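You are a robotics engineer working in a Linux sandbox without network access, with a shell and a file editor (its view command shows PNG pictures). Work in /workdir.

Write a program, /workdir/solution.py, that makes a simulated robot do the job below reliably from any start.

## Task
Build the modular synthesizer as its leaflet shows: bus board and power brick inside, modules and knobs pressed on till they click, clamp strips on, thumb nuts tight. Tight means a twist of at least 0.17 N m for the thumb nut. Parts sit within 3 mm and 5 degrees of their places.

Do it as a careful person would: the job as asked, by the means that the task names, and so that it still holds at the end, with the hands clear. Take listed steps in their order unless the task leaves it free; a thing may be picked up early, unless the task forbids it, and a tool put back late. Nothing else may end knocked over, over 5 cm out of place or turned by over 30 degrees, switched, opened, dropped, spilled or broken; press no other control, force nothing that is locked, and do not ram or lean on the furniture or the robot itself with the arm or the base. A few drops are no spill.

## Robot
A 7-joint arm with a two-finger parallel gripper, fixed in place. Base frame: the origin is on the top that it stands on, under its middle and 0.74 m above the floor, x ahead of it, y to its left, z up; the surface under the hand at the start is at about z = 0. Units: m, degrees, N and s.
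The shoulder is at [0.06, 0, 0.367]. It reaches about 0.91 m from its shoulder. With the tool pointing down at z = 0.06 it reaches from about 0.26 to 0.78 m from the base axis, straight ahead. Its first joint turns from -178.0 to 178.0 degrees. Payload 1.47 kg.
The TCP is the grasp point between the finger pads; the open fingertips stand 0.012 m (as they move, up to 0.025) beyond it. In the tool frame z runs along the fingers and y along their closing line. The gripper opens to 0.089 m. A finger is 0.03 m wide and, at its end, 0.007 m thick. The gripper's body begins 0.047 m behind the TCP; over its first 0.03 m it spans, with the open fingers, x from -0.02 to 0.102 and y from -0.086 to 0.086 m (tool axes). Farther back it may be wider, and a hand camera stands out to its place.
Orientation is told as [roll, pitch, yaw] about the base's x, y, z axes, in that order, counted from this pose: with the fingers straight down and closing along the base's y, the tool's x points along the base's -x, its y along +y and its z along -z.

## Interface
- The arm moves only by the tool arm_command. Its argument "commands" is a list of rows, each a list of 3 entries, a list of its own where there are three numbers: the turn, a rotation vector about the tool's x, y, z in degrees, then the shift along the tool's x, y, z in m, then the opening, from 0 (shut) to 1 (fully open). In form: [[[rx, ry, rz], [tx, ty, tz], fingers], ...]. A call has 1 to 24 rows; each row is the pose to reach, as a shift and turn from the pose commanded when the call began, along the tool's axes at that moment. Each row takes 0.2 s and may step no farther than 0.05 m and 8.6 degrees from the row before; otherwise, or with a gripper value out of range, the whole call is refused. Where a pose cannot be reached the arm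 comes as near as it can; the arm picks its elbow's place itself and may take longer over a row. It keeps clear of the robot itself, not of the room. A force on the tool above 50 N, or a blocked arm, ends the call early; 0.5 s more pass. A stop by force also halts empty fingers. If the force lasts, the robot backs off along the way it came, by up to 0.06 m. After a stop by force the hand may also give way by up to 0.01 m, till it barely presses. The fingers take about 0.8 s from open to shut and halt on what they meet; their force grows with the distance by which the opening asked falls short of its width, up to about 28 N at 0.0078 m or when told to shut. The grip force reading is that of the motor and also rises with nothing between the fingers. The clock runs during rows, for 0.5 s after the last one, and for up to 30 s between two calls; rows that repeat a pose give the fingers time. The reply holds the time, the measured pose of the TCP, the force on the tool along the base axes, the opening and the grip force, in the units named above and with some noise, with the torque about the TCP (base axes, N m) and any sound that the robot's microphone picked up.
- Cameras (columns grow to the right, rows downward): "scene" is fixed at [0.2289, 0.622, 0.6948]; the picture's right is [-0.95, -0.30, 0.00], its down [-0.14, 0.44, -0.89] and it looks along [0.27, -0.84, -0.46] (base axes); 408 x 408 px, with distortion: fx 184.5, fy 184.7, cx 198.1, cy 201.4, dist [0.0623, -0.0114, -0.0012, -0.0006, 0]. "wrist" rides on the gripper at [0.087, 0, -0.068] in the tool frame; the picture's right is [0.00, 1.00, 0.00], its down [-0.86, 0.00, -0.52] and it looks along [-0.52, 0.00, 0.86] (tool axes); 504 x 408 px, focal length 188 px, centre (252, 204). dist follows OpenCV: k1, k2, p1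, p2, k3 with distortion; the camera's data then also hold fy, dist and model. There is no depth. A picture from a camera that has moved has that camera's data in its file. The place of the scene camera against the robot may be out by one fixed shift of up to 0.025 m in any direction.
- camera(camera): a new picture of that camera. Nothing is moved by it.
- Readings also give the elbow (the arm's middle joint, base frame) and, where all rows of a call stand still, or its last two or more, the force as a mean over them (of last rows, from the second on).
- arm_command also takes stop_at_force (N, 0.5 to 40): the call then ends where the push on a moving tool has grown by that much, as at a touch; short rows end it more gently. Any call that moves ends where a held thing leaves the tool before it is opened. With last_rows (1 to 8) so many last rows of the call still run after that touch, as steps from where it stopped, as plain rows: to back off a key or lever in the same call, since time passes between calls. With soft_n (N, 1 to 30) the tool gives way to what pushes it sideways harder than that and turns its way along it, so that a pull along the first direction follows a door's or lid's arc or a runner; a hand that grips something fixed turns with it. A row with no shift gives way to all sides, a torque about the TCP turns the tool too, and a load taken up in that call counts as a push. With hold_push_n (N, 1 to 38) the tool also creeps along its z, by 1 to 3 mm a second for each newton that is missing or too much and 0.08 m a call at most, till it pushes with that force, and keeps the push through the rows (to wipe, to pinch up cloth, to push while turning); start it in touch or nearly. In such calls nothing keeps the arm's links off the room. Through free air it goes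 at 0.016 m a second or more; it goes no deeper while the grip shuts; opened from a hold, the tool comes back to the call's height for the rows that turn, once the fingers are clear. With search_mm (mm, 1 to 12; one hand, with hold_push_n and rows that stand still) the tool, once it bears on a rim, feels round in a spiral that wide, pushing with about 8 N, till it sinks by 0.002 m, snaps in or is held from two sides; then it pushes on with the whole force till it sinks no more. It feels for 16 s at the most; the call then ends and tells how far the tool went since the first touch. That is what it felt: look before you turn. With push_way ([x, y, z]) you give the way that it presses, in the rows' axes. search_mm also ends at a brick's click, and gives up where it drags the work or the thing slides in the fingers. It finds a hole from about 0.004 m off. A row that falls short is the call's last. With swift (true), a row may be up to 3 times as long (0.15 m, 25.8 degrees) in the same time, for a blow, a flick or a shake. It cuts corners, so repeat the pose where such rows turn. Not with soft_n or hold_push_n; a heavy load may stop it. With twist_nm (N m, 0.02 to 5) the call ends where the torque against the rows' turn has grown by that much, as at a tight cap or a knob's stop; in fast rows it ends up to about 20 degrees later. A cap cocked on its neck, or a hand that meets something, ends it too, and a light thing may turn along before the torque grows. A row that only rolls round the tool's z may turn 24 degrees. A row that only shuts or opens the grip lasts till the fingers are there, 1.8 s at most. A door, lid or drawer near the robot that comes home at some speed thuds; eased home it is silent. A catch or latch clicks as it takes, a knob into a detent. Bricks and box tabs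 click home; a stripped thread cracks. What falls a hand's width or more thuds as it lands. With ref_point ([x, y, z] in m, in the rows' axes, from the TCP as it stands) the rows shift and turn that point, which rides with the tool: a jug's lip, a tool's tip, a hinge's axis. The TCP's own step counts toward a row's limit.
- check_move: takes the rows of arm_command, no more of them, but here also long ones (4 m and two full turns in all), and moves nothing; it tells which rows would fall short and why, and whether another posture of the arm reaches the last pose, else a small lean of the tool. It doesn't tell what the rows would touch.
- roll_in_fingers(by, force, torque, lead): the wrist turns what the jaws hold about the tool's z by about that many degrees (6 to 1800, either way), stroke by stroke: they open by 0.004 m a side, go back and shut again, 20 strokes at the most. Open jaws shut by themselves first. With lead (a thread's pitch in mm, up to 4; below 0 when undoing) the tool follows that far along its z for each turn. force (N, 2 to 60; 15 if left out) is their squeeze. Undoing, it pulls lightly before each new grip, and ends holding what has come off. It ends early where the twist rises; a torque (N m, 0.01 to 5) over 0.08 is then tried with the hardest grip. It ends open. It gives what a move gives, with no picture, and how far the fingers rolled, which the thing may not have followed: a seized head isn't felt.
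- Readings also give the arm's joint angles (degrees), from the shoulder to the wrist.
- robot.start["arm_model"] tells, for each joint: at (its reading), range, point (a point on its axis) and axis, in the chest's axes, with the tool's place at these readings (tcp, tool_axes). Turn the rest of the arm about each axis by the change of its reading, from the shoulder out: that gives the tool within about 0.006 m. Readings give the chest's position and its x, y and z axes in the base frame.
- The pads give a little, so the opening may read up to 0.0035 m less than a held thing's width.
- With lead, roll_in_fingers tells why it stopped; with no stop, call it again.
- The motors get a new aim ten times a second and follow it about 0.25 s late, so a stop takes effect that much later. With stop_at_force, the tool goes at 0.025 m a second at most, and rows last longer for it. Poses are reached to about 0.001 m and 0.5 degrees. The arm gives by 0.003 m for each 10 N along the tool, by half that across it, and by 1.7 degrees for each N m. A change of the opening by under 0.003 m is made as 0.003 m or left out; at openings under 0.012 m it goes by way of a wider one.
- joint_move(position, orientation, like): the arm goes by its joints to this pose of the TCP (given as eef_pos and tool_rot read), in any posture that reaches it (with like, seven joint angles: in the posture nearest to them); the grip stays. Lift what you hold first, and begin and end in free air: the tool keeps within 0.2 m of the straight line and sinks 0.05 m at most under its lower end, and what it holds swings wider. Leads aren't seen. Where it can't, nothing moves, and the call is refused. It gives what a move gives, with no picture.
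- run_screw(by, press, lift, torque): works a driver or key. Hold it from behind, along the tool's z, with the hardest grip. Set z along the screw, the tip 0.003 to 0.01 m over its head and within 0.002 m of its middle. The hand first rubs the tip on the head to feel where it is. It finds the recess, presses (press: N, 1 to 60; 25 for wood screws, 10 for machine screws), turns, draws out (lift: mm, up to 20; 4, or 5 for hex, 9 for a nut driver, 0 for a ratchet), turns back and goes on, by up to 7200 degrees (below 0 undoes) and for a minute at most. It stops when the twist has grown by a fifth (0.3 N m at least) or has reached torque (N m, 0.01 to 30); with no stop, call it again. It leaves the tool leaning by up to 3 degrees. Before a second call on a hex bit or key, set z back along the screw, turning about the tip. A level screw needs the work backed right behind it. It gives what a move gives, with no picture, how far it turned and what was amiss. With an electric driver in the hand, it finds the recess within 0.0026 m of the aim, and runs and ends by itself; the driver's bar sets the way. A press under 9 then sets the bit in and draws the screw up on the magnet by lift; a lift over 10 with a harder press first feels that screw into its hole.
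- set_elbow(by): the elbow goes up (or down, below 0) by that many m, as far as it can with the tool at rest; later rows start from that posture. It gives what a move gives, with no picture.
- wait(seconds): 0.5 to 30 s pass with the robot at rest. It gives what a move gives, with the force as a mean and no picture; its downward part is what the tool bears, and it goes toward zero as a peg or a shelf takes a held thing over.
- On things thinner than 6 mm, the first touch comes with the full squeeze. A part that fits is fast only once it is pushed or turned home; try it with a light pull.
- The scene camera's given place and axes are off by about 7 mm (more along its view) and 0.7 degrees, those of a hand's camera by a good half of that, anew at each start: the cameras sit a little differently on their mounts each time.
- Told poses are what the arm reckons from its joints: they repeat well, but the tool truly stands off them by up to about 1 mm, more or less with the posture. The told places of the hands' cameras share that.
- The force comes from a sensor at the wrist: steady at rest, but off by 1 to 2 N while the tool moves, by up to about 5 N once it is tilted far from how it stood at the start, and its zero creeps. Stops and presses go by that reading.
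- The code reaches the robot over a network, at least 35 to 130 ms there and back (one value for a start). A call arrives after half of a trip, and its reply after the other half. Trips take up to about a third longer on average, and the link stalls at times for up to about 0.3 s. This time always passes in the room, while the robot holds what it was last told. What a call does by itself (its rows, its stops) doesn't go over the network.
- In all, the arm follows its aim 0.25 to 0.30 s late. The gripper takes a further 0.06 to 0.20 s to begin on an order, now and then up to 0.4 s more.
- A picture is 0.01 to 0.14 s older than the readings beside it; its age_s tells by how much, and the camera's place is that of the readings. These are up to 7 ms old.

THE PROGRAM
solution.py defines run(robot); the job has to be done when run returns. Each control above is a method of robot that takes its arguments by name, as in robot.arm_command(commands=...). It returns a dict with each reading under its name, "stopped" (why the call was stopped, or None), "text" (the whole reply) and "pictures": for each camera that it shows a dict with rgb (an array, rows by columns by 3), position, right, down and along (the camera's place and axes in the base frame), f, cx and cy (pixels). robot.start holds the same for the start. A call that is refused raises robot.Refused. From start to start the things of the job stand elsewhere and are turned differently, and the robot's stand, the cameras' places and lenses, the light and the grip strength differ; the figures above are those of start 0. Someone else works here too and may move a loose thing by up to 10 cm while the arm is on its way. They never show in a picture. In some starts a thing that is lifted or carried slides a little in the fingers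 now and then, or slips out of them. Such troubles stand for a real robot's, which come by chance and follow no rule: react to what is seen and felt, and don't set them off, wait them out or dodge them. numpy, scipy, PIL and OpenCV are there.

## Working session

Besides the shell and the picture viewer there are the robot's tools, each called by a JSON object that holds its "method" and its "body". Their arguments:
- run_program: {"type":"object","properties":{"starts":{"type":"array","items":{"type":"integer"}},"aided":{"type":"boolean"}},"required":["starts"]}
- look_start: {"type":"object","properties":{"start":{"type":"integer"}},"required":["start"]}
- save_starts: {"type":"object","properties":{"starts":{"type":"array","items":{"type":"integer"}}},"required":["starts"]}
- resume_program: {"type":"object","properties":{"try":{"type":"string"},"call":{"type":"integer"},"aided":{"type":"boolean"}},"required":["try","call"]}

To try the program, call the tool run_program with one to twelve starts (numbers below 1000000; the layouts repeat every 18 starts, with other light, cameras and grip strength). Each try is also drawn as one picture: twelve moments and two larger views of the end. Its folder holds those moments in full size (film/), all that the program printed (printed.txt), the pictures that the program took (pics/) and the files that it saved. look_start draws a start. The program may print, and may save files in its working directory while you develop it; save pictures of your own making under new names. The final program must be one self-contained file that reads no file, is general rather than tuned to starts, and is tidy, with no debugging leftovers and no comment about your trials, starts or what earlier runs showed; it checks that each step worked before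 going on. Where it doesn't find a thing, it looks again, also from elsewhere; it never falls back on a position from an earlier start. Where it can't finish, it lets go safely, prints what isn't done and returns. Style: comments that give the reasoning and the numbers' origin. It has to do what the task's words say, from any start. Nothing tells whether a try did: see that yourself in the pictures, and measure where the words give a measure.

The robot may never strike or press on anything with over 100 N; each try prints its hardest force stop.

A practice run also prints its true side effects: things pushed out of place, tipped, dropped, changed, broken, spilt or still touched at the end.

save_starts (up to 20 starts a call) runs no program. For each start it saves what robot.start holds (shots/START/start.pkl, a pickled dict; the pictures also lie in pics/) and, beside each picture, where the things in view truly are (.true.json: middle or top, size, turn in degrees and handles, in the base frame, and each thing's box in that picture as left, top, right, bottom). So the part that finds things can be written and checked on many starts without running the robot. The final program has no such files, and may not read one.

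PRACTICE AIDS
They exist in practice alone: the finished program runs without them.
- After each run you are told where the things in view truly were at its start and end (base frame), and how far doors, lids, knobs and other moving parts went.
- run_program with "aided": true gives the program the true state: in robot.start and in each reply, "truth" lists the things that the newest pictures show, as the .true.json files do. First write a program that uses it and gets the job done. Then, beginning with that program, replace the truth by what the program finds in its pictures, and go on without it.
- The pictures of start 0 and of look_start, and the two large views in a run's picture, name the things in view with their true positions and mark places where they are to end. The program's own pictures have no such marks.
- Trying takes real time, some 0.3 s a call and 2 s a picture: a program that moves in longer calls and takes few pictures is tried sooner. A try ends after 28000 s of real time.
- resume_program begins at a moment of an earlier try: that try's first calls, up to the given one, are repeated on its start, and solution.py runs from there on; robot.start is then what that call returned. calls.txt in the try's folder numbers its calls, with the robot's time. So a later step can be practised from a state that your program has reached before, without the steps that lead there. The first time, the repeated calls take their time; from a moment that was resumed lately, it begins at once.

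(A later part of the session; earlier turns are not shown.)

```bash
cd /workdir; cat dev/src/40_parts.py dev/src/45_scene.py
```

```text
# ----------------------------------------------------------------------------------------------
# The kit. Sizes were measured in the hand camera's pictures, heights of seats by touch.
# ----------------------------------------------------------------------------------------------

# A way to take a part: the lowest spot for the middle of the fingertips, the side that the
# camera is on (the jaws close across that), and the part's width there.
Hold = namedtuple("Hold", "spot heading width")

PITCH = 40.64                       # 8 units of the Eurorack grid: the width of a module's slot
STUD_X, STUD_Y = 122.0, 58.0
SHAFT_Y = 33.0


def case_shape():
    """The case; x runs along it, and y from the brick's bay toward the bus board's pins."""
    shape = Shape("case", 50, 360)
    shape.levels = (0.0,)
    shape.blocks.append(box(103, 56, (0, 9)))
    for side in (-1, 1):
        cheek = (side * 102.8, side * 139.6)
        shape.rectangle(cheek, 72.2, 50)
        shape.blocks += [box(cheek, 72.2, (0, 50)), box(103, (side * 56, side * 72.5), (0, 48)),
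                         box(103, (side * 65.2, side * 72.5), (0, 50))]
        for y, z, inward, key in ((56, 48, 1, BRIGHTER), (65.2, 50, 1, BRIGHTER), (72.5, 50, -1, ANY)):
            shape.edge((-100, side * y, z), (100, side * y, z), (0, side * inward, 0), key, spacing=6)
        shape.edge((side * 102.4, -52, 9.5), (side * 102.4, 52, 9.5), (-side, 0, 0), spacing=6)
        shape.ring(side * 61, 26, 12, 6.7, GOLDEN)
        shape.solids.append(box(3, 3, (9, 22)) + (side * 61, 26, 0))
        shape.solids += [box(1.5, (51, 56) * np.array(side), (9, 46)) + (k * PITCH / 2, 0, 0) for k in (-3, -1, 1, 3)]
        for y in (-STUD_Y, STUD_Y):
            shape.ring(side * STUD_X, y, 68, 2.3, count=8)
            shape.solids.append(box(3, 3, (50, 68)) + (side * STUD_X, y, 0))
    shape.rectangle(28.5, (-47.6, -4.6), 14, BRIGHTER)
    shape.rectangle(25.6, (-44.7, -7.5), 14, DARKER)
    shape.solids.append(box(28.5, (-47.6, -4.6), (9, 14)))
    shape.mark((-27, 27), range(-40, -10, 4), 14, (5, 0, 0))
    shape.paint("walnut", (-130, -112, 112, 130), (-40, -20, 0, 20, 40), 50)
    return shape


def tray_shape(x, y):
    shape = Shape("tray", 12, 180)
    shape.levels = (0.0,)
    shape.solids.append(box(x, y, (0, 4)))
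    for side in (-1, 1):    # the corners are rounded, so the edges stop short of them
        shape.edge((side * x, 12 - y, 12), (side * x, y - 12, 12), (-side, 0, 0), DARKER, spacing=6)
        shape.edge((12 - x, side * y, 12), (x - 12, side * y, 12), (0, -side, 0), DARKER, spacing=6)
        shape.solids += [box((side * x, side * (x - 5)), y, (0, 12.5)), box(x, (side * y, side * (y - 5)), (0, 12.5))]
    return shape


def bus_shape():
    shape = Shape("bus board", 2, 180)
    shape.levels, shape.tips = (18.0, 6.0), (-40, -20, 20, 40)      # on its rest, or half off it
    shape.cuboid(92.3, 20, (0, 2), GREENER)
    for x in PITCH * np.arange(-2, 3):
        shape.cuboid((x - 5, x + 5), 11.3, (2, 12.5), NOT_GREEN)
        shape.rectangle((x - 2.1, x + 2.1), 10, 12.8, GOLDEN)
    for x in (-61, 61):
        shape.ring(x, 0, 2, 3.4, NOT_GREEN, count=8)
    shape.paint("green", (-71, -51, -27, -14, 14, 27, 51, 71), (-12, 0, 12), 2)
    shape.holds = [Hold((x, 0, 4.5), 90, 10) for x in (0, -PITCH, PITCH)]      # by a header
    return shape


def brick_shape():
    shape = Shape("power brick", 18, 180)
    shape.rectangle(24.4, 17.4, 18.2, BRIGHTER, spacing=3)
    for x, side in product(range(-18, 19, 6), (-1, 1)):      # its seven vents
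        shape.edge((x + 0.9 * side, -12, 18.2), (x + 0.9 * side, 12, 18.2), (-side, 0, 0), DARKER, spacing=6)
    shape.solids.append(box(25, 18, (0, 18)))
    shape.paint("grey", (-21, 21), (-15, 0, 15), 18.2)
    shape.holds = [Hold((0, 0, 8.5), 90, 50), Hold((0, 0, 8.5), 0, 36)]        # above the bay's fence
    return shape


def module_shape(name, colour, shafts):
    """A module; its name is printed on the side that goes to the case's front, at y below zero."""
    shape = Shape(f"{name} module", 22, 360)
    shape.rectangle(20, 64.3, 22.2)
    shape.cuboid(4.7, 10.2, (22, 44), DARKER, 3)
    shape.blocks += [box(20, 64.3, (20, 22)), box(18, 50, (0, 20))]
    shape.solids += [box(3, (y - 3, y + 3), (22, 37)) for y in shafts]
    # The word at the back is under 13 mm long; the name is 22 mm long with one shaft, 32 with two.
    letters = np.arange(7.5, 10.6 if len(shafts) == 1 else 15.1, 0.75)
    shape.mark(np.r_[-letters, letters], (-17.5, -16.5, -15.5), 22.2, (0, 4.5, 0))
    if len(shafts) == 1:    # four jacks take the second shaft's place
        shape.mark((-12, -9, -6, 6, 9, 12), (-28, -41), 23, (0, 6.5, 0))
    shape.paint(colour, (-14, 14), (-56, -48, 24, 34, 44, 56), 22.2)
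    shape.holds = [Hold((0, 0, 27), heading, width) for heading, width in ((90, 10), (-90, 10), (0, 20), (180, 20))]
    return shape


def strip_shape():
    shape = Shape("clamp strip", 8, 180)
    shape.levels = (18.0, 2.0)
    shape.rectangle(134, 7.9, 8.1)
    for x in (-STUD_X, STUD_X):
        shape.ring(x, 0, 8.1, 3.9, DARKER)
    shape.blocks.append(box(134, 8, (0, 8)))
    shape.paint("grey", range(-110, 111, 20), (0,), 8.1)
    # Half a slot off its middle the fingers pass between two shafts, and the camera sees one hole.
    shape.holds = [Hold((PITCH / 2, 0, 2), 0, 16), Hold((PITCH / 2, 0, 2), 180, 16)]
    return shape


def nut_shape():
    """A knurled head, 10 mm high, on a narrow boss."""
    shape = Shape("thumb nut", 14, 0)
    shape.barrel(12.1, 4, 14.2, GOLDEN)
    shape.ring(0, 0, 14.2, 3, DARKER, count=10)
    shape.solids.append(box(7, 7, (0, 4)))
    shape.paint("brass", (-7, 7), (-7, 7), 14.2)
    shape.holds = [Hold((0, 0, 3.5), 0, 24)]
    return shape


def knob_shape():
    shape = Shape("knob", 17, 0)
    shape.barrel(9.9, 0, 17, DARKER)
    shape.ring(0, 0, 17.2, 7.5, BRIGHTER, count=24)
    shape.paint("grey", (-3, 3), (-3, 3), 17.2)
    shape.holds = [Hold((0, 0, 4.5), 0, 20)]
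    return shape


CASE, BUS, BRICK, STRIP, NUT, KNOB = case_shape(), bus_shape(), brick_shape(), strip_shape(), nut_shape(), knob_shape()
TRAYS = (tray_shape(120.5, 148.5), tray_shape(105.5, 93.5))
# The modules from left to right, as the leaflet shows them: name, colour and the shafts' places.
RACK = (("red", "red", (-SHAFT_Y, SHAFT_Y)), ("blue", "blue", (SHAFT_Y,)), ("yellow", "yellow", (-SHAFT_Y, SHAFT_Y)),
        ("green", "green", (SHAFT_Y,)), ("white", "grey", (SHAFT_Y,)))

# A part's place in the case; by how much it stands above that when only set down; what takes it home.
Seat = namedtuple("Seat", "shape place proud finish")

# The leaflet's steps. It has the knobs last, and they would leave the fingers no room at the strips.
STEPS = (
    [Seat(BUS, (0, 26, 13), 0, None), Seat(BRICK, (0, -26, 8), 0, None)],
    [Seat(module_shape(*module), ((k - 2) * PITCH, 0, 28), 0.9, "press") for k, module in enumerate(RACK)],
    [Seat(STRIP, (0, y, 50), 0, None) for y in (STUD_Y, -STUD_Y)],
    [Seat(NUT, (x * STUD_X, y * STUD_Y, 58), 5.3, "tighten") for x, y in ((-1, 1), (1, -1), (1, 1), (-1, -1))],
    [Seat(KNOB, ((k - 2) * PITCH, y, 52), 1.0, "press") for k, module in enumerate(RACK) for y in module[2]],
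)
SEATS = [seat for step in STEPS for seat in step]

# The table, and the robot's own stand and column.
FIXTURES = np.array([box(2000, 2000, (-50, 0)), box((-150, 132), 146, (0, 102)), box((-10, 130), 70, (0, 450))])


# ----------------------------------------------------------------------------------------------
# What is where, and the looking that keeps this up to date
# ----------------------------------------------------------------------------------------------

# Where loose things are looked for, in the case's frame: beside it and before it, then all round.
SURVEY = ((-290, -50), (0, -220), (290, -50), (-250, 150), (0, 150), (250, 150), (250, -220), (-250, -220), (0, 0))
SURE = 0.72     # a support that chance likenesses seldom reach


class Thing:
    """A shape at a pose, with the view that last showed it there and that view's support."""

    def __init__(self, shape, place, view=None, score=1.0):
        self.shape, self.pose, self.view, self.score = shape, place, view, score

    @property
    def centre(self):
        return apply(self.pose, self.shape.top * UP)


class Scene:
    def __init__(self, arm):
        self.arm = arm
        self.camera = Camera()
        self.mount = None       # the camera in the tool frame
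        self.case = None
        self.built = []         # the seats that are filled
        self.loose = []
        self.trays = {}
        self.overviews = []

    def seat_pose(self, seat, proud=0.0):
        return self.case.pose @ shift(*seat.place) @ shift(z=proud)

    def set_built(self, seats):
        self.built = seats
        self.case.shape = CASE.joined([(seat.shape, np.array(seat.place, float)) for seat in seats])

    def room(self, T, blocks, without=None):
        """The room between blocks at the pose T and everything known."""
        near = [thing for thing in self.loose + [self.case, *self.trays.values()] if thing is not without
                and norm((thing.pose - T)[:2, 3]) < 1.5 * thing.shape.radius + 200]
        return min([clearance(T, blocks, np.eye(4), FIXTURES)]
                   + [clearance(T, blocks, thing.pose, thing.shape.bulk) for thing in near])

    def snap(self):
        arm = self.arm
        view = View(arm.robot.camera(camera="wrist")["pictures"]["wrist"], self.camera, arm.tool, arm.width)
        self.mount = inv(arm.tool) @ view.pose
        return view

    def look(self, target, distance, along=None, unlike=None):
        """Takes a picture of the target from this distance, if possible with the direction
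        `along` across the picture, which is its wider way, and from another side than `unlike`."""
        arm, options = self.arm, []
        bearing = arm.kin.polar(shift(*target))[1]
        for offset, lean in product(range(-165, 166, 15), (0, 15, 30, 45, -15, -30)):
            T = hand(bearing + offset, lean)
            # 18 degrees above the camera's axis the target is well clear of the fingers.
            sight = (T @ self.mount)[:3, :3] @ unit(np.array([0, -0.33, 1]))
            T[:3, 3] = target - distance * sight - (T @ self.mount)[:3, 3]
            cost = abs(lean - 5) / 15 + abs(offset) / 100 + abs(arm.kin.roll(T) - arm.joints[6]) / 200
            if along is not None:
                cost += 2 * abs(np.cos(np.radians(bearing + offset - along)))
            if unlike:
                cost += 20 * max(0, 0.35 - norm(sight - unit(target - unlike.pose[:3, 3])))
            options.append((cost, T))
        for _, T in sorted(options, key=lambda option: option[0]):
            if self.room(T, gripper_blocks(arm.opening)) > 25 and arm.kin.reaches(T):
                arm.travel(T)
                return self.snap()
        raise Trouble("no place to look from")

    # -- the case

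    def find_case(self):
        """Pans over the bench from 330 mm up, which is above the standing leaflets."""
        for bearing in (-40, -5, -75, 30, 65):
            self.arm.swing(turn(z=bearing) @ shift(400, 0, 330) @ hand(0, 20))
            for T, score in detect(self.snap(), CASE, apply(turn(z=bearing), (450, 0, 0)), 280, 3)[:1]:
                if score > 0.65:
                    self.case = Thing(CASE, at_height(levelled(T), 0))
                    return
        raise Trouble("the case is not to be seen")

    def calibrate(self):
        """The camera sits up to 10 mm off its told place. With the wrist turned five ways over
        the case, only the right correction lets all pictures show the case at one place."""
        arm, case = self.arm, self.case.pose
        bearing = arm.kin.polar(case)[1]
        corners = np.array(list(product((-100, 100), (-70, 70), (50,))))
        views, seen = [], []
        for out, z, offset, lean in ((0, 170, -110, 0), (-40, 140, -20, 20), (50, 120, 0, 0), (0, 170, 70, 0),
                                     (0, 120, 150, 0)):
            arm.travel(shift(*case[:2, 3], z) @ turn(z=bearing) @ shift(out) @ hand(offset, lean))
            view = self.snap()
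            for T in sightings(view, CASE, case[:3, 3], 40, np.eye(4), 1):
                T = min((T, T @ turn(z=180)), key=lambda way: gap(way, case)[1])
                T = fit([view], CASE, T, (10, 10, 10, 1, 1, 3), 5)
                views.append(view)
                seen.append(apply(inv(view.pose) @ T, corners))
        if len(views) < 4:
            raise Trouble("the case is not where it was")

        def misses(x):
            told = [apply(inv(view.told @ nudge(x[6:])) @ case @ nudge(x[:6]), corners) for view in views]
            return np.r_[np.ravel(told) - np.ravel(seen), 10 * x[2:5]]      # the case stands on the table

        x = least_squares(misses, np.zeros(12), loss="soft_l1").x
        self.camera.error = nudge(x[6:])
        case = settle(views, CASE, case @ nudge(x[:6]))[0]
        for reach in (4, 2):
            case = fit(views, CASE, at_height(levelled(case), 0), (9, 9, 0.05, 0.05, 0.05, 3), reach, camera=self.camera)
        if support(views, CASE, case) < 0.65:
            raise Trouble("the pictures of the case do not agree")
        self.case.pose = case

    def track_case(self, view):
        """Measures the case in this view, so that it shares the arm's small errors at this posture.
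        If it has been moved it is found again, and False is returned."""
        case = self.case
        T = fit([view], case.shape, at_height(levelled(case.pose), 0), (5, 5, 1.5, 0.2, 0.2, 2), 4)
        if view.support(case.shape, T) > 0.6:
            case.pose = T
            return True
        for distance in (300, 380):
            view = self.look(case.centre, distance, yaw_of(case.pose))
            for T, _ in detect(view, case.shape, case.centre, distance - 150, 3)[:1]:
                case.pose = at_height(levelled(T), 0)
                return False
        raise Trouble("the case is not to be seen")

    # -- the loose things

    def note(self, view, shape, centre, radius, levels=None):
        """Adds the things of this shape that the view shows. Of two in one place the likelier stays."""
        for T, score in detect(view, shape, centre, radius, 9 if not shape.symmetry else 3, levels):
            built = any(seat.shape is shape and overlap(shape, T, shape, self.seat_pose(seat)) for seat in self.built)
            sunk = clearance(shift(z=10) @ T, shape.bulk, self.case.pose, self.case.shape.bulk) < -3
            rivals = [thing for thing in self.loose if overlap(shape, T, thing.shape, thing.pose)]
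            if not built and not sunk and all(score + 0.1 * (rival.shape is shape) > rival.score for rival in rivals):
                self.loose = [thing for thing in self.loose if thing not in rivals] + [Thing(shape, T, view, score)]

    def survey(self, shapes):
        """Looks over the bench till there is a sure sighting for every seat of these shapes."""
        def missing(shape):
            sure = [thing for thing in self.loose if thing.shape is shape and thing.score > SURE]
            return sum(seat.shape is shape and seat not in self.built for seat in SEATS) > len(sure)

        for x, y in SURVEY:
            wanted = [shape for shape in shapes if missing(shape)]
            if not wanted:
                break
            centre = apply(self.case.pose, (x, y, 10))
            view = self.look(centre, 300, yaw_of(self.case.pose) + (90 if abs(x) > 280 else 0))
            self.overviews.append(view)
            for shape in wanted:
                self.note(view, shape, centre, 180, None if x or y else (9.0, 50.0))
            for shape in TRAYS:
                for T, score in detect(view, shape, centre, 100, 1):
                    if score > (self.trays[shape].score if shape in self.trays else 0.8):
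                        self.trays[shape] = Thing(shape, at_height(levelled(T), 0), view, score)
        # Weak sightings are kept only where nothing better was found.
        self.loose = [thing for thing in self.loose if thing.score > SURE or missing(thing.shape)]

    def confirm(self, thing, view):
        """Whether this view and the one before show the thing at one place, which then is its pose."""
        if thing.view is None:
            return False
        # One picture tells the direction of a small thing far better than its distance.
        ray = thing.view.pose[:3, 3] - thing.centre
        best, most = None, 0.0
        for rise in (0, 8, -8, 16, -16, 26):
            T, score = settle([thing.view, view], thing.shape, shift(*rise * ray / ray[2]) @ thing.pose, 5)
            if score > most:
                best, most = T, score
            if most > SURE:
                break
        if most > SEEN:
            thing.pose, thing.view, thing.score = best, view, most
        return most > SEEN

    def locate(self, shape, near):
        """A loose thing of this shape that two pictures have just shown, the nearest of the likely."""
        surveys = 0
        for _ in range(12):
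            known = [thing for thing in self.loose if thing.shape is shape]
            if not known:
                if surveys == 2:
                    break
                surveys += 1
                self.survey([shape])
                continue
            thing = min(known, key=lambda thing: (thing.score < SURE, norm(thing.centre - near)))
            along = yaw_of(thing.pose) + 90 * (np.abs(shape.bulk[..., 1]).max() == shape.radius)
            fresh = thing.view and norm(thing.view.pose[:3, 3] - thing.centre) < 250
            view = self.look(thing.centre, max(150, 1.4 * shape.radius), along if shape.radius > 30 else None,
                             thing.view if fresh else None)
            if self.confirm(thing, view):
                return thing
            self.loose.remove(thing)
            self.note(view, shape, thing.centre, 140)
        raise Trouble(f"no {shape.name} is to be found")

    def sits(self, seat, view, proud=0.0):
        """Whether the view shows the part in its seat, well within the task's 3 mm and 5 degrees."""
        place = self.seat_pose(seat, proud)
        T = fit([view], seat.shape, place, (3, 3, 0.7, 0.5, 0.5, 3 if seat.shape.symmetry else 0.01), 3)
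        distance, angle = gap(T, place)
        return view.support(seat.shape, T) > SEEN and distance < 2.5 and angle < 3

    def is_free(self, T, shape):
        """Whether nothing known lies near a thing at T, and a survey picture shows a bare top there."""
        margin = np.array([[-20, -20, 7], [20, 20, 0]])
        if self.room(T, np.array([shape.bulk.min((0, 1)), shape.bulk.max((0, 1))])[None] + margin) < 1:
            return False
        for view in reversed(self.overviews):
            image, seen, _ = view.plan(T, shape.bulk[:, 1, :2].max(0) + 15, 3.0)
            if seen.all():
                fine, coarse = (cv2.GaussianBlur(image, (0, 0), sigma) for sigma in (1, 3))
                return (norm(fine - coarse) / (norm(coarse) + 25)).max() < 0.08
        return False
```

```bash
cd /workdir; cat dev/src/50_job.py; cat dev/hooks.py; cat dev/build.sh
```

```text
# ----------------------------------------------------------------------------------------------
# The job
# ----------------------------------------------------------------------------------------------

STANDOFF = shift(z=-32)     # back along the tool from a grasp: the fingers are above any handle
LEANS = (0, 10, -10, 18, -18, 25, -25, 32, -32, 39, -39, 46, -46)
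RELEASE = 5.0               # how much wider than a part the jaws open to let it go
THREAD_PITCH = 1.0          # of the M6 studs
TWIST = 0.24                # N m; the task asks for 0.17 at least
TRIES = 7

# A hold taken with a lean: the tool's pose in the part's frame, and the openings before and after.
Grasp = namedtuple("Grasp", "tool opening width")


def grasp_of(hold, lean, play):
    """A leaning finger leads with one corner: that stays at the hold's depth, and it moves toward
    the middle of the handle as the lean grows."""
    slant = np.radians(lean)
    ahead = turn(z=hold.heading)[:3, 0] * np.cos(slant) * lean / 50
    tips = hold.spot + FINGER_HALF_WIDTH * (abs(np.sin(slant)) * UP + ahead)
    tool = shift(*tips) @ hand(hold.heading, lean) @ shift(z=-tip_reach(hold.width))
    return Grasp(tool, hold.width + play, hold.width)


class Builder:
    def __init__(self, robot):
        self.arm = Arm(robot)
        self.scene = Scene(self.arm)
        self.grasp = None       # the grasp on the arm's load

    # -- planning

    def best_of(self, places, tool, opening, least):
        """Of the places for a part, the one where the hand at `tool` on it has the most room and
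        the easiest wrist; None if it has less room than `least` or no reach at each of them."""
        arm, options = self.arm, []
        for place in places:
            T = place @ tool
            room = self.scene.room(T, gripper_blocks(opening), self.aside)
            if room > least and T[2, 2] < -np.cos(np.radians(52)):
                options.append((abs(arm.kin.roll(T)) / 45 - min(room, 5), place))
        for _, place in sorted(options, key=lambda option: option[0]):
            if arm.kin.reaches(place @ tool) and arm.kin.reaches(place @ tool @ STANDOFF):
                return place
        return None

    def plans(self, thing, seat):
        """Ways to move the thing, best first: its pose as taken, the grasp, and the turn with
        which it goes into the seat. That is None where it has to be set down and taken anew."""
        shape, target = thing.shape, self.scene.seat_pose(seat)
        self.aside = thing
        makeshifts = []
        for (least, play), lean, hold in product(((1.5, 10), (0.3, 6)), LEANS, shape.holds):
            grasp = grasp_of(hold, lean, play)
            if shape.symmetry and clearance(grasp.tool, gripper_blocks(grasp.opening), np.eye(4), shape.bulk) < 0:
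                continue
            origin = self.best_of([thing.pose @ spin for spin in shape.spins()], grasp.tool, grasp.opening, least)
            if origin is not None:
                place = self.best_of([target @ spin for spin in shape.spins()], grasp.tool, hold.width + RELEASE, least)
                if place is None:
                    makeshifts.append((origin, grasp, None))
                else:
                    yield origin, grasp, inv(target) @ place
        yield from makeshifts

    # -- taking and carrying

    def take(self, thing, origin, grasp):
        arm, scene = self.arm, self.scene
        thing.pose = origin
        arm.opening = grasp.opening
        arm.travel(origin @ grasp.tool @ STANDOFF)
        if not scene.confirm(thing, scene.snap()) or gap(thing.pose, origin)[0] > 8 or gap(thing.pose, origin)[1] > 12:
            raise Trouble(f"the {thing.shape.name} is not where it was")
        goal = thing.pose @ grasp.tool
        arm.through([goal @ STANDOFF, goal @ shift(z=-18), goal, goal], (48, 48, 3, 3), stop_at_force=4)
        if gap(arm.tool, goal)[0] > 2.5:
            arm.through([arm.aim @ STANDOFF])
            raise Trouble(f"the fingers did not get down to the {thing.shape.name}")
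        if arm.stopped:     # closing lengthens the fingers by up to 2 mm
            arm.through([arm.aim @ shift(z=-2)])
        arm.grip(0)
        if abs(arm.width - grasp.width) > 2.5:
            arm.grip(grasp.opening)
            arm.through([arm.aim @ STANDOFF])
            raise Trouble(f"the jaws did not close on the {thing.shape.name}")
        # The jaws centre and square the part; how it stands between them is what was seen.
        held = inv(grasp.tool)
        seen = inv(arm.tool) @ thing.pose @ grasp.tool
        scene.loose.remove(thing)
        self.grasp, arm.load = grasp, Thing(thing.shape, shift(seen[0, 3], 0, seen[2, 3]) @ held)

    def check_load(self):
        arm = self.arm
        if arm.width < self.grasp.width - 3:
            shape, below = arm.load.shape, at_height(levelled(arm.tool @ arm.load.pose), 0)
            arm.load = None
            self.scene.loose.append(Thing(shape, below))
            raise Trouble(f"the {shape.name} slipped out of the fingers")

    def measure_load(self, view):
        """Finds how the load now stands in the fingers: it can slide and swing between the pads."""
        arm, load = self.arm, self.arm.load
        T = arm.tool @ load.pose
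        pivot = inv(load.pose) @ shift(z=tip_reach(arm.width) - 5)
        kept = fit([view], load.shape, T, (0.4, 0.2, 0.4, 0.2, 0.5, 0.3), 2, pivot)
        moved = fit([view], load.shape, T, (5, 0.3, 5, 0.3, 8, 0.5), 6, pivot)
        T = moved if view.support(load.shape, moved) > view.support(load.shape, kept) + 0.05 else kept
        load.pose = inv(arm.tool) @ T
        view.cover.append((T, load.shape.bulk))

    def carry(self, destination):
        """Carries the load over the pose that `destination` gives, measuring both anew there."""
        arm, scene = self.arm, self.scene
        for _ in range(6):
            arrived = arm.travel(arm.overhead(destination() @ inv(arm.load.pose)))
            if not arrived:
                arm.send([arm.aim] * 4)
            self.check_load()
            view = scene.snap()
            self.measure_load(view)
            if arrived and scene.track_case(view):
                goal = destination() @ inv(arm.load.pose)
                if gap(at_height(goal, arm.tool[2, 3]), arm.tool)[1] < 3:
                    return goal
        raise Trouble(f"the {arm.load.shape.name} could not be brought to its place")

    def let_go(self):
        """Opens and backs off. Gives the thing as it was left."""
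        arm = self.arm
        thing = Thing(arm.load.shape, arm.tool @ arm.load.pose)
        arm.grip(self.grasp.width + RELEASE)
        arm.load = None
        self.scene.loose.append(thing)
        arm.through([arm.aim @ STANDOFF] * 2)
        return thing

    def put(self, seat, spin):
        """Sets the load into the seat. It is in if it comes to rest at the seat's height."""
        arm, scene = self.arm, self.scene
        for attempt in range(3):
            goal = self.carry(lambda: scene.seat_pose(seat, seat.proud) @ spin)
            touched = arm.lower(goal, 26, 6)
            if touched and attempt and arm.tool[2, 3] > goal[2, 3] + 2:
                arm.send([arm.aim] * 4, hold_push_n=8, search_mm=4, push_way=(-UP @ arm.aim[:3, :3]).tolist())
            self.check_load()
            if touched and arm.tool[2, 3] < goal[2, 3] + 2:
                return self.let_go()
        raise Trouble(f"the {seat.shape.name} does not go into its seat")

    def park(self):
        """Sets the load down on a bare spot behind the case, where an upright hand can take it."""
        arm, scene, load = self.arm, self.scene, self.arm.load
        if not any(norm(view.pose[:2, 3] - apply(scene.case.pose, (0, 150, 0))[:2]) < 120 for view in scene.overviews):
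            scene.overviews.append(scene.look(apply(scene.case.pose, (0, 170, 0)), 300, yaw_of(scene.case.pose)))
        self.aside = None
        for x, y in sorted(product(range(-200, 201, 40), range(140, 241, 25)), key=lambda spot: abs(spot[0]) + spot[1]):
            places = [at_height(scene.case.pose @ shift(x, y) @ turn(z=yaw), 0) for yaw in range(0, 360, 90)]
            place = self.best_of([T for T in places if scene.is_free(T, load.shape)], inv(load.pose), arm.width + RELEASE, 0)
            if place is not None and 280 < arm.kin.polar(place)[0] < 650:
                arm.lower(self.carry(lambda: place), 15, 4)
                self.check_load()
                return self.let_go()
        raise Trouble("there is no free spot")

    # -- taking a part home

    def upright_over(self, place, tool, opening):
        self.aside = None
        place = self.best_of([levelled(place) @ turn(z=yaw) for yaw in range(0, 360, 15)], tool, opening, -np.inf)
        if place is None:
            raise Trouble("a pose is out of reach")
        return place @ tool

    def press(self, seat):
        """Pushes on the part's top with shut fingertips, harder and harder till it clicks; held by
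        its sides it would slip first."""
        arm, scene = self.arm, self.scene
        top = scene.seat_pose(seat, seat.proud + seat.shape.height)
        goal = self.upright_over(top, shift(z=tip_reach(0)) @ hand(0), 0)
        if gap(at_height(goal, arm.aim[2, 3]), arm.aim)[0] < 3 and tilt_of(arm.aim @ DOWN) < 1.5:
            goal = shift(*goal[:3, 3]) @ pose(levelled(arm.aim @ DOWN)[:3, :3]) @ DOWN
        else:
            arm.travel(shift(z=15) @ goal)
        arm.grip(0)
        clicks = arm.clicks
        if not arm.lower(goal, 5, 4) or arm.tool[2, 3] > goal[2, 3] + 2.5:
            arm.through([shift(z=25) @ arm.aim])
            raise Trouble(f"the {seat.shape.name} does not stand at the height of its seat")
        for force in (15, 23, 30, 38):
            if arm.clicks == clicks:
                arm.send([arm.aim] * 7, hold_push_n=force)
        for _ in range(3):      # each mm adds 3.3 N, and push fits take up to 45 N
            if arm.clicks == clicks and not arm.stopped:
                arm.send([shift(z=-1) @ arm.aim] * 3)
        arm.through([shift(z=40) @ arm.aim])
        if arm.clicks == clicks:
            raise Trouble(f"the {seat.shape.name} did not click")

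    def tighten(self, seat):
        """Takes the nut with an upright hand on the stud's axis and rolls it down the thread."""
        arm, scene = self.arm, self.scene
        grasp = grasp_of(NUT.holds[0], 0, 8)
        goal = self.upright_over(scene.seat_pose(seat, seat.proud), grasp.tool, grasp.opening)
        arm.opening = grasp.opening
        arm.travel(goal @ STANDOFF)
        on_case = inv(scene.case.pose) @ goal
        if not scene.track_case(scene.snap()):
            raise Trouble("the case has moved")
        goal = scene.case.pose @ on_case
        if not arm.through([goal @ STANDOFF, goal, goal], stop_at_force=4):
            arm.through([arm.aim @ STANDOFF])
            raise Trouble("the fingers did not get down to the nut")
        tight = False
        for _ in range(4):
            reply = arm.call("roll_in_fingers", by=1080, torque=TWIST, lead=THREAD_PITCH)
            tight = reply["fingers rolled"] < 1000
            if tight:
                break
        arm.through([arm.aim @ STANDOFF] * 2)
        if not tight:
            raise Trouble("the nut does not come tight")

    # -- the whole

    def install(self, seat):
        """Fills one seat. After any trouble it starts over from what the camera shows."""
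        arm, scene = self.arm, self.scene
        for attempt in range(TRIES):
            try:
                if arm.load:
                    self.park()
                thing = scene.locate(seat.shape, scene.seat_pose(seat)[:3, 3])
                plan = next(self.plans(thing, seat), None)
                if plan is None:
                    raise Trouble(f"there is no way to take the {seat.shape.name}")
                origin, grasp, spin = plan
                self.take(thing, origin, grasp)
                if spin is None:
                    continue
                thing = self.put(seat, spin)
                view = scene.snap()
                if not (scene.track_case(view) and scene.sits(seat, view, seat.proud)):
                    raise Trouble(f"the {seat.shape.name} is not seen in its seat")
                scene.loose.remove(thing)
                if seat.finish:
                    getattr(self, seat.finish)(seat)
                scene.set_built(scene.built + [seat])
                return
            except Trouble as trouble:
                print(f"Once more: {trouble}.")
        raise Trouble(f"the {seat.shape.name} could not be fitted")

    def build(self):
        scene = self.scene
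        scene.find_case()
        scene.calibrate()
        scene.survey(list(dict.fromkeys(seat.shape for seat in SEATS)))
        for step in STEPS:
            for seat in step:
                self.install(seat)


def run(robot):
    builder = Builder(robot)
    try:
        builder.build()
    except Trouble as trouble:
        print(f"Stopped: {trouble}.")
    arm = builder.arm
    arm.opening = FULL_OPENING
    arm.through([shift(z=100) @ arm.aim])
    left = [seat.shape.name for seat in SEATS if seat not in builder.scene.built]
    print("Not fitted: " + ", ".join(left) if left else "The synthesizer is built.")


# ---- development hooks (not part of the final program)
import pickle as _pk, time as _tm, functools as _ft, traceback as _tb, builtins as _bi, os as _os
np.set_printoptions(precision=2, suppress=True, linewidth=200)
_LOG=open('log.txt','a',buffering=1); _T0=_tm.time(); _S=dict(n=0,t=0,calls=0,scene=None)
def log(*a): _bi.print(f"{_S['t']:6.1f}",*a,file=_LOG)
def print(*a): log('!!',*a); _bi.print(*a)
_STD=('time_s','eef_pos','tool_rot','ft_force','moment','width','finger_force','joint angles','elbow','joints allow','chest','mean force')
def _p(T): return f"[{T[0,3]:.1f} {T[1,3]:.1f} {T[2,3]:.1f} y{yaw_of(T):.1f}"+(f" T{min(tilt_of(T),180-tilt_of(T)):.1f}" if 0.3<tilt_of(T)<179.7 else '')+"]"
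def _c(T):
    sc=_S['scene']; return _p(inv(sc.case.pose)@T if sc and sc.case else T)
_call=Arm.call
def _call2(self,control,**k):
    r=_call(self,control,**k); _S['t']=r['time_s']; _S['calls']+=1
    ex=[l[:400 if control!='arm_command' else 160].replace('the force on the tool changed by as much as was asked','TOUCH').split('; the comm')[0] for l in r['text'].split('\n') if not l.startswith(_STD)]
    log(f"   #{_S['calls']} {control[:4]}{len(k.get('commands',''))}",*[f'{a[:6]}={v}' for a,v in k.items() if a in('hold_push_n','search_mm')],_c(self.tool),'F',r['ft_force'],'w',round(self.width,1),self.joints.round().astype(int),' | '.join(ex)); return r
Arm.call=_call2
_snap=Scene.snap
def _snap2(self):
    _S['scene']=self; arm=self.arm; cam=arm.robot.camera; got={}
    class R:
        def camera(s,**k): got['r']=cam(**k); return got['r']
    real=arm.robot; arm.robot=R()
    try: v=_snap(self)
    finally: arm.robot=real
    _S['n']+=1; _S['calls']+=1; v.n=_S['n']; d=got['r']; p=dict(d['pictures']['wrist']); p['rgb']=cv2.imencode('.png',p['rgb'])[1]
    tag=_tb.extract_stack()[-2].name; tag=tag if tag!='look' else [f.name for f in _tb.extract_stack()[:-2] if f.name!='w'][-1]
    _pk.dump(dict(pic=p,tool=arm.tool,width=arm.width,tag=tag,truth=d.get('truth'),error=self.camera.error,case=self.case and self.case.pose,
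        built=[SEATS.index(s) for s in self.built],loose=[(t.shape.name,t.pose) for t in self.loose],load=arm.load and (arm.load.shape.name,arm.load.pose)),open(f"v{v.n:03d}_{tag}.pkl",'wb'))
    log(f"   #{_S['calls']} v{v.n} {tag}"); return v
Scene.snap=_snap2
def _hook(cls,name,after):
    f=getattr(cls,name)
    def w(self,*a,**k):
        pre=after(self,None,*a) if after.__name__=='both' else None
        r=f(self,*a,**k); after(self,(r,pre),*a); return r
    setattr(cls,name,w)
_hook(Scene,'calibrate',lambda s,r: log('calibrated',s.camera.error[:3,3],turn_of(s.camera.error),_p(s.case.pose)))
_hook(Scene,'survey',lambda s,r,*a: log('survey',*[f"{t.shape.name[:3]}{t.score:.2f}{_c(t.pose)}" for t in s.loose+list(s.trays.values())]))
_hook(Scene,'note',lambda s,r,v,shape,c,rad,*a: rad<180 and log('note',*[f"{t.shape.name[:3]}{t.score:.2f}{_c(t.pose)}" for t in s.loose if t.view is v]))
def both(s,r,t,v):
    if r is None: return t.pose,t.view
    log('confirm',t.shape.name,r[0],[round(float(x.support(t.shape,t.pose)),2) for x in (r[1][1],v) if x],_c(t.pose),'moved',np.round(gap(t.pose,r[1][0]),1))
_hook(Scene,'confirm',both)
def both(s,r,v):
    if r is None: return s.case.pose
    log('case',r[0],round(float(v.support(s.case.shape,s.case.pose)),2),_p(s.case.pose))
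_hook(Scene,'track_case',both)
def _sits(s,r,seat,v,proud=0):
    P=s.seat_pose(seat,proud); T=fit([v],seat.shape,P,(3,3,.7,.5,.5,3 if seat.shape.symmetry else .01),3); log('sits',seat.shape.name,r[0],round(float(v.support(seat.shape,T)),2),_p(inv(P)@T))
_hook(Scene,'sits',_sits)
def both(s,r,v):
    L=s.arm.load
    if r is None: return L.pose
    c=v.cover.pop(); D=L.pose@inv(r[1]); tip=np.array([0,0,20.]); log('load',L.shape.name,[round(float(v.support(L.shape,s.arm.tool@P)),2) for P in (r[1],L.pose)],apply(D,tip)-tip,turn_of(D)); v.cover.append(c)
_hook(Builder,'measure_load',both)
def both(s,r,goal,*a):
    if r: log('lowered',r[0],'off',s.tool[:3,3]-goal[:3,3])
_hook(Arm,'lower',both)
def both(s,r,t,origin,g):
    if r is None: log('take',t.shape.name,'tool on part',_p(g.tool),'open',g.opening,'tool',_p(origin@g.tool))
_hook(Builder,'take',both)
def both(s,r,seat):
    log('=== done' if r else '=== install',seat.shape.name,np.round(seat.place),'real',round(_tm.time()-_T0),'cpu',round(_tm.process_time()))
_hook(Builder,'install',both)
_run=run
def run(robot):
    try: _run(robot)
    except BaseException: log(_tb.format_exc()); raise
#!/bin/bash
# build.sh [dev|final] [extra file]
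cd /workdir; cat dev/src/*.py > solution.py; [ "$1" != final ] && cat dev/hooks.py $2 >> solution.py; python3 -m py_compile solution.py && wc -l solution.py
```

```bash
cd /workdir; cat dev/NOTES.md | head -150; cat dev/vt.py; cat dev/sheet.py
```

```text
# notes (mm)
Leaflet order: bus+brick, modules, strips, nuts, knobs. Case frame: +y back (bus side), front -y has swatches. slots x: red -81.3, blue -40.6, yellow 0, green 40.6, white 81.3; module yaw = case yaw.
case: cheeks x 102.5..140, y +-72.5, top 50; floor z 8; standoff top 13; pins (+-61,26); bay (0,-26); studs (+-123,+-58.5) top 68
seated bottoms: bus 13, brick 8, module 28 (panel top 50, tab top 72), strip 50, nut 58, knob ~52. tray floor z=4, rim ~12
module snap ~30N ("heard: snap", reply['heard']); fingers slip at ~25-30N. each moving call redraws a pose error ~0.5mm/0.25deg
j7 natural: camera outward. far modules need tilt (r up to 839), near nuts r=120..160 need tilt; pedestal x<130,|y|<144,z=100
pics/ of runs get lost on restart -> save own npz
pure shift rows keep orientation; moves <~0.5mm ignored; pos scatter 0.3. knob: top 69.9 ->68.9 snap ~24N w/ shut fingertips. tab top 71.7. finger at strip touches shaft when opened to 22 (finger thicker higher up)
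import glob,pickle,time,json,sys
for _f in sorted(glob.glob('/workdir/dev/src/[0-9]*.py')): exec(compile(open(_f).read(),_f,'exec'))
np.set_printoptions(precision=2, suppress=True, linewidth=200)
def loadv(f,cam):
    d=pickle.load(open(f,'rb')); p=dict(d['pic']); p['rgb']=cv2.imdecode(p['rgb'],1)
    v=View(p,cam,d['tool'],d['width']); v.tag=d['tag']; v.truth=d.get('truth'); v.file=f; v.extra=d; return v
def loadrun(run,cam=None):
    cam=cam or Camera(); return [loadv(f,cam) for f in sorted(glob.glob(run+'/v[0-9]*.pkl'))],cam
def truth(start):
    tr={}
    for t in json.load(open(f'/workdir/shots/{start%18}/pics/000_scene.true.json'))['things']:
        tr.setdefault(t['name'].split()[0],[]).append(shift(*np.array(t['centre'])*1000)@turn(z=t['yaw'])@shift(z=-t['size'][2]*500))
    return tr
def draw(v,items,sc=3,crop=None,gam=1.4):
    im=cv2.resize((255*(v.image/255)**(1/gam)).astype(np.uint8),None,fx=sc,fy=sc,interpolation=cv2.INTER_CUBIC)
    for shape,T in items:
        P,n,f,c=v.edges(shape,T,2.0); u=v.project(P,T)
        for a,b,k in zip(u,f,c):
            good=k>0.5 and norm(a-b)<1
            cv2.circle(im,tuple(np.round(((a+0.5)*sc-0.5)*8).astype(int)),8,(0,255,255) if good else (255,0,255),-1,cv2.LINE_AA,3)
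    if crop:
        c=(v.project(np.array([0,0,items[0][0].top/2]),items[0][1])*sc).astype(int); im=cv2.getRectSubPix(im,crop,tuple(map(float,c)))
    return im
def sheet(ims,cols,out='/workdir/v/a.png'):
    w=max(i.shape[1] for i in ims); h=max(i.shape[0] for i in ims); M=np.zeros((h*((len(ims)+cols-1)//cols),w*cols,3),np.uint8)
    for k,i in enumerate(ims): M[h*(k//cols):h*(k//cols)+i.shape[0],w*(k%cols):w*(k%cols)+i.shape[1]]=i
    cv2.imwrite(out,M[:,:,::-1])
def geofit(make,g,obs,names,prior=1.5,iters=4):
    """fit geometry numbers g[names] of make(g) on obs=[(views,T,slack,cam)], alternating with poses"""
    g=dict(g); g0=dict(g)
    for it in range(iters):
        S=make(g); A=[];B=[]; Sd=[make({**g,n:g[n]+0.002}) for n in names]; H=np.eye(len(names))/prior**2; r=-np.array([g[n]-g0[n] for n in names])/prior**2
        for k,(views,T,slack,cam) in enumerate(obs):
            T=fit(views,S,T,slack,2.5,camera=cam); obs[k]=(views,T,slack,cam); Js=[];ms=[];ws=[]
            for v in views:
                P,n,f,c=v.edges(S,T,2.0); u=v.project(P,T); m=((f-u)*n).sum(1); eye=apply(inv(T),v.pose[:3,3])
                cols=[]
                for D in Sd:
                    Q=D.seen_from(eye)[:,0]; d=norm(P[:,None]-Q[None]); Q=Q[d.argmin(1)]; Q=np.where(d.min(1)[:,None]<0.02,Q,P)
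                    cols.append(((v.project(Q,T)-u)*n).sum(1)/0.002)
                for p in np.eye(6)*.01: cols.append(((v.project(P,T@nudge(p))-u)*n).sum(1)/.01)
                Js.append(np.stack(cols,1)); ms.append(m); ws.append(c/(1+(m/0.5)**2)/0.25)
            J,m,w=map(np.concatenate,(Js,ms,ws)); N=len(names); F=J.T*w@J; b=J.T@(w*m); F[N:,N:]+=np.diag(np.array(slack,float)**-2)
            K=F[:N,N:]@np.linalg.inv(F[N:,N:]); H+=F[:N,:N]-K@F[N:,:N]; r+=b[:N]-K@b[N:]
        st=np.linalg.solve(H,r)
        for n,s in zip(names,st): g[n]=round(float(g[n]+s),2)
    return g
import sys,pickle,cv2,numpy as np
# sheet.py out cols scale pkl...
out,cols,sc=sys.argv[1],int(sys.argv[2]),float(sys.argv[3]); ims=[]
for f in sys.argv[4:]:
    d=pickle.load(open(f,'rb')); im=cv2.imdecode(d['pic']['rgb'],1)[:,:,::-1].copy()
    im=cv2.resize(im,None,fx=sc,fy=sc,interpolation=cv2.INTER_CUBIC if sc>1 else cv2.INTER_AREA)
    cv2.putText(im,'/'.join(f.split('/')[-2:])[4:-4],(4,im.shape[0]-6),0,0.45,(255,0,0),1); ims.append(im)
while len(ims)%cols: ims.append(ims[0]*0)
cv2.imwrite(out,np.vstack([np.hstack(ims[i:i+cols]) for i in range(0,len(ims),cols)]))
```

```bash
cd /workdir; ls runs/008_start0 | head -80; grep -v '^ *[0-9.]* *#' runs/008_start0/log.txt | cut -c1-260
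```

```text
calls.txt
film
film.png
log.txt
pics
printed.txt
solution.py
v001_find_case.pkl
v002_calibrate.pkl
v003_calibrate.pkl
v004_calibrate.pkl
v005_calibrate.pkl
v006_calibrate.pkl
v007_survey.pkl
v008_survey.pkl
v009_survey.pkl
v010_locate.pkl
v011_take.pkl
v012_carry.pkl
v013_install.pkl
v014_locate.pkl
v015_take.pkl
v016_carry.pkl
v017_install.pkl
v018_locate.pkl
v019_take.pkl
v020_carry.pkl
v021_carry.pkl
v022_install.pkl
v023_locate.pkl
v024_take.pkl
v025_carry.pkl
v026_install.pkl
v027_locate.pkl
v028_take.pkl
v029_locate.pkl
v030_take.pkl
v031_locate.pkl
v032_take.pkl
v033_locate.pkl
v034_take.pkl
v035_locate.pkl
v036_take.pkl
v037_locate.pkl
v038_take.pkl
v039_locate.pkl
v040_take.pkl
  22.0 calibrated [  0.69   0.68 -10.2 ] [0.54 0.06 0.05] [474.1 -162.1 -0.1 y134.6]
  47.7 survey pow0.99[-230.4 -108.1 7.1 y-121.4] red0.99[-296.9 -132.8 4.1 y0.1] blu0.98[-296.9 9.7 4.4 y0.1] yel0.99[-221.3 9.3 5.1 y0.1] gre0.99[-373.0 9.8 4.2 y-0.0] whi1.00[-373.0 -132.3 5.6 y-0.1] bus0.77[-27.2 -260.7 9.4 y7.1 T30.9] cla0.92[-23.7 -123.8 
  47.7 === install bus board [ 0 26 13] real 50 cpu 11
  51.7 confirm bus board True [0.75, 0.76] [-27.3 -260.5 11.1 y6.9 T33.2] moved [1.7 2.4]
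  51.7 take bus board tool on part [-0.0 -1.4 31.6 y90.0 T10.0] open 20 tool [688.7 14.0 38.6 y51.6 T23.1]
  54.8 confirm bus board True [0.71, 0.59] [-26.6 -260.2 11.6 y-172.7 T31.4] moved [0.9 1.9]
  65.0 load bus board [0.5, 0.64] [-0.23 -0.13  0.19] [ 0.63 -0.42  0.25]
  65.0 case True 0.95 [474.0 -162.2 -0.5 y134.6]
  71.1 lowered True off [-0.3 -0.4  0.7]
  73.3 case True 0.87 [473.9 -162.7 -0.4 y134.6]
  73.3 sits bus board True 0.68 [0.2 -0.3 -0.6 y-0.2 T0.7]
  73.3 === done bus board [ 0 26 13] real 78 cpu 15
  73.3 === install power brick [  0 -26   8] real 78 cpu 15
  76.0 confirm power brick True [0.95, 0.99] [-228.5 -108.6 5.6 y-121.5] moved [2.7 0.1]
  76.0 take power brick tool on part [0.0 0.0 31.1 y90.0] open 60 tool [711.7 -249.2 36.2 y-76.9]
  79.9 confirm power brick True [0.99, 0.97] [-228.4 -108.4 5.0 y58.4] moved [0.7 0.1]
  89.6 load power brick [0.96, 0.99] [ 0.32 -0.16 -0.07] [ 0.02 -0.62  0.1 ]
  89.6 case True 0.82 [473.9 -162.4 -0.6 y134.5]
  95.9 lowered True off [ 0.61 -0.06  1.34]
  98.1 case True 0.68 [473.8 -162.2 -0.2 y134.6]
  98.1 sits power brick True 0.96 [-0.6 -0.0 0.4 y-0.1]
  98.1 === done power brick [  0 -26   8] real 103 cpu 16
  98.1 === install red module [-81.   0.  28.] real 103 cpu 16
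 102.6 confirm red module True [0.96, 0.94] [-296.6 -132.5 4.8 y-0.0] moved [1.  0.1]
 102.6 take red module tool on part [2.6 -0.0 55.4 y180.0 T18.0] open 30 tool [774.6 -278.5 60.4 y-45.4 T18.0]
 105.2 confirm red module True [0.91, 0.87] [-296.3 -132.7 4.6 y0.1] moved [0.5 0.1]
 112.7 load red module [0.76, 0.86] [-0.22 -0.19  0.01] [ 0.23 -0.52  0.14]
 112.7 case True 0.79 [474.2 -161.2 -0.7 y134.6]
 117.9 lowered True off [-0.07 -0.24  2.05]
 119.5 load red module [0.84, 0.86] [0.12 0.05 0.21] [ 0.02 -0.09 -0.02]
 119.5 case True 0.76 [474.3 -161.0 -1.0 y134.7]
 124.7 lowered True off [ 0.12 -0.72  2.43]
 144.8 case True 0.68 [472.4 -162.5 -0.7 y133.7]
 144.8 sits red module True 0.9 [-0.9 0.2 1.1 y0.8 T0.6]
 150.6 lowered True off [-0.25 -0.09  0.25]
 155.5 === done red module [-81.   0.  28.] real 182 cpu 17
 155.5 === install blue module [-41.   0.  28.] real 182 cpu 17
 157.6 confirm blue module True [0.94, 0.97] [-298.5 3.9 3.6 y0.9] moved [0.7 0.1]
 157.6 take blue module tool on part [0.0 1.4 54.1 y-90.0 T10.0] open 20 tool [675.0 -381.8 58.5 y44.6 T10.0]
 160.7 confirm blue module True [0.98, 0.95] [-298.6 3.9 3.7 y0.9] moved [0.2 0. ]
 168.4 load blue module [0.83, 0.86] [ 0.4   0.07 -0.07] [-0.03  0.07  0.15]
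 168.4 case True 0.86 [473.2 -163.8 -0.2 y133.9]
 173.8 lowered True off [-0.22 -0.58  0.81]
 176.0 case True 0.76 [473.1 -163.9 0.1 y133.9]
 176.0 sits blue module True 0.93 [-0.3 -0.6 1.1 y-0.2]
 183.6 lowered True off [ 0.36 -0.01  0.04]
 188.5 === done blue module [-41.   0.  28.] real 221 cpu 18
 188.5 === install yellow module [ 0.  0. 28.] real 221 cpu 18
 190.4 confirm yellow module True [0.95, 0.92] [-220.9 5.5 4.7 y0.8] moved [1.2 0.1]
 190.4 take yellow module tool on part [0.0 0.0 51.9 y90.0] open 20 tool [622.2 -326.9 56.3 y-135.3]
 194.6 confirm yellow module False [0.92, 0.32] [-220.9 5.5 4.7 y0.8] moved [0. 0.]
 194.6 !! Once more: the yellow module is not where it was.
 197.3 confirm yellow module True [0.89, 0.74] [-220.6 5.6 4.5 y0.6] moved [0.4 0.1]
 197.3 take yellow module tool on part [0.0 0.0 51.9 y90.0] open 20 tool [622.0 -326.7 56.1 y-135.5]
 199.6 confirm yellow module False [0.74, 0.0] [-220.6 5.6 4.5 y0.6] moved [0. 0.]
 199.6 !! Once more: the yellow module is not where it was.
 204.4 confirm yellow module True [0.75, 0.9] [-220.6 5.5 4.7 y0.6] moved [0.2 0. ]
 204.4 take yellow module tool on part [0.0 0.0 51.9 y90.0] open 20 tool [622.1 -326.7 56.3 y-135.5]
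 208.6 confirm yellow module False [0.9, 0.17] [-220.6 5.5 4.7 y0.6] moved [0. 0.]
 208.6 !! Once more: the yellow module is not where it was.
 211.2 confirm yellow module True [0.91, 0.75] [-220.7 5.7 4.8 y0.6] moved [0.2 0.1]
 211.2 take yellow module tool on part [0.0 0.0 51.9 y90.0] open 20 tool [622.0 -326.9 56.4 y-135.5]
 213.5 confirm yellow module False [0.75, 0.0] [-220.7 5.7 4.8 y0.6] moved [0. 0.]
 213.5 !! Once more: the yellow module is not where it was.
 218.0 confirm yellow module True [0.75, 0.91] [-220.7 5.8 4.7 y0.7] moved [0.2 0. ]
 218.0 take yellow module tool on part [0.0 0.0 51.9 y90.0] open 20 tool [621.9 -326.9 56.3 y-135.4]
 222.2 confirm yellow module False [0.91, 0.0] [-220.7 5.8 4.7 y0.7] moved [0. 0.]
 222.2 !! Once more: the yellow module is not where it was.
 224.8 confirm yellow module True [0.89, 0.74] [-220.7 5.5 4.4 y0.7] moved [0.3 0. ]
 224.8 take yellow module tool on part [0.0 0.0 51.9 y90.0] open 20 tool [622.1 -326.7 56.0 y-135.4]
 227.0 confirm yellow module False [0.74, 0.17] [-220.7 5.5 4.4 y0.7] moved [0. 0.]
 227.0 !! Once more: the yellow module is not where it was.
 231.8 confirm yellow module True [0.74, 0.89] [-220.7 5.5 4.5 y0.7] moved [0. 0.]
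 231.8 take yellow module tool on part [0.0 0.0 51.9 y90.0] open 20 tool [622.1 -326.7 56.0 y-135.4]
 236.1 confirm yellow module False [0.89, 0.32] [-220.7 5.5 4.5 y0.7] moved [0. 0.]
 236.1 !! Once more: the yellow module is not where it was.
 236.1 !! Stopped: the yellow module could not be fitted.
 238.1 !! Not fitted: yellow module, green module, white module, clamp strip, clamp strip, thumb nut, thumb nut, thumb nut, thumb nut, knob, knob, knob, knob, knob, knob, knob
```

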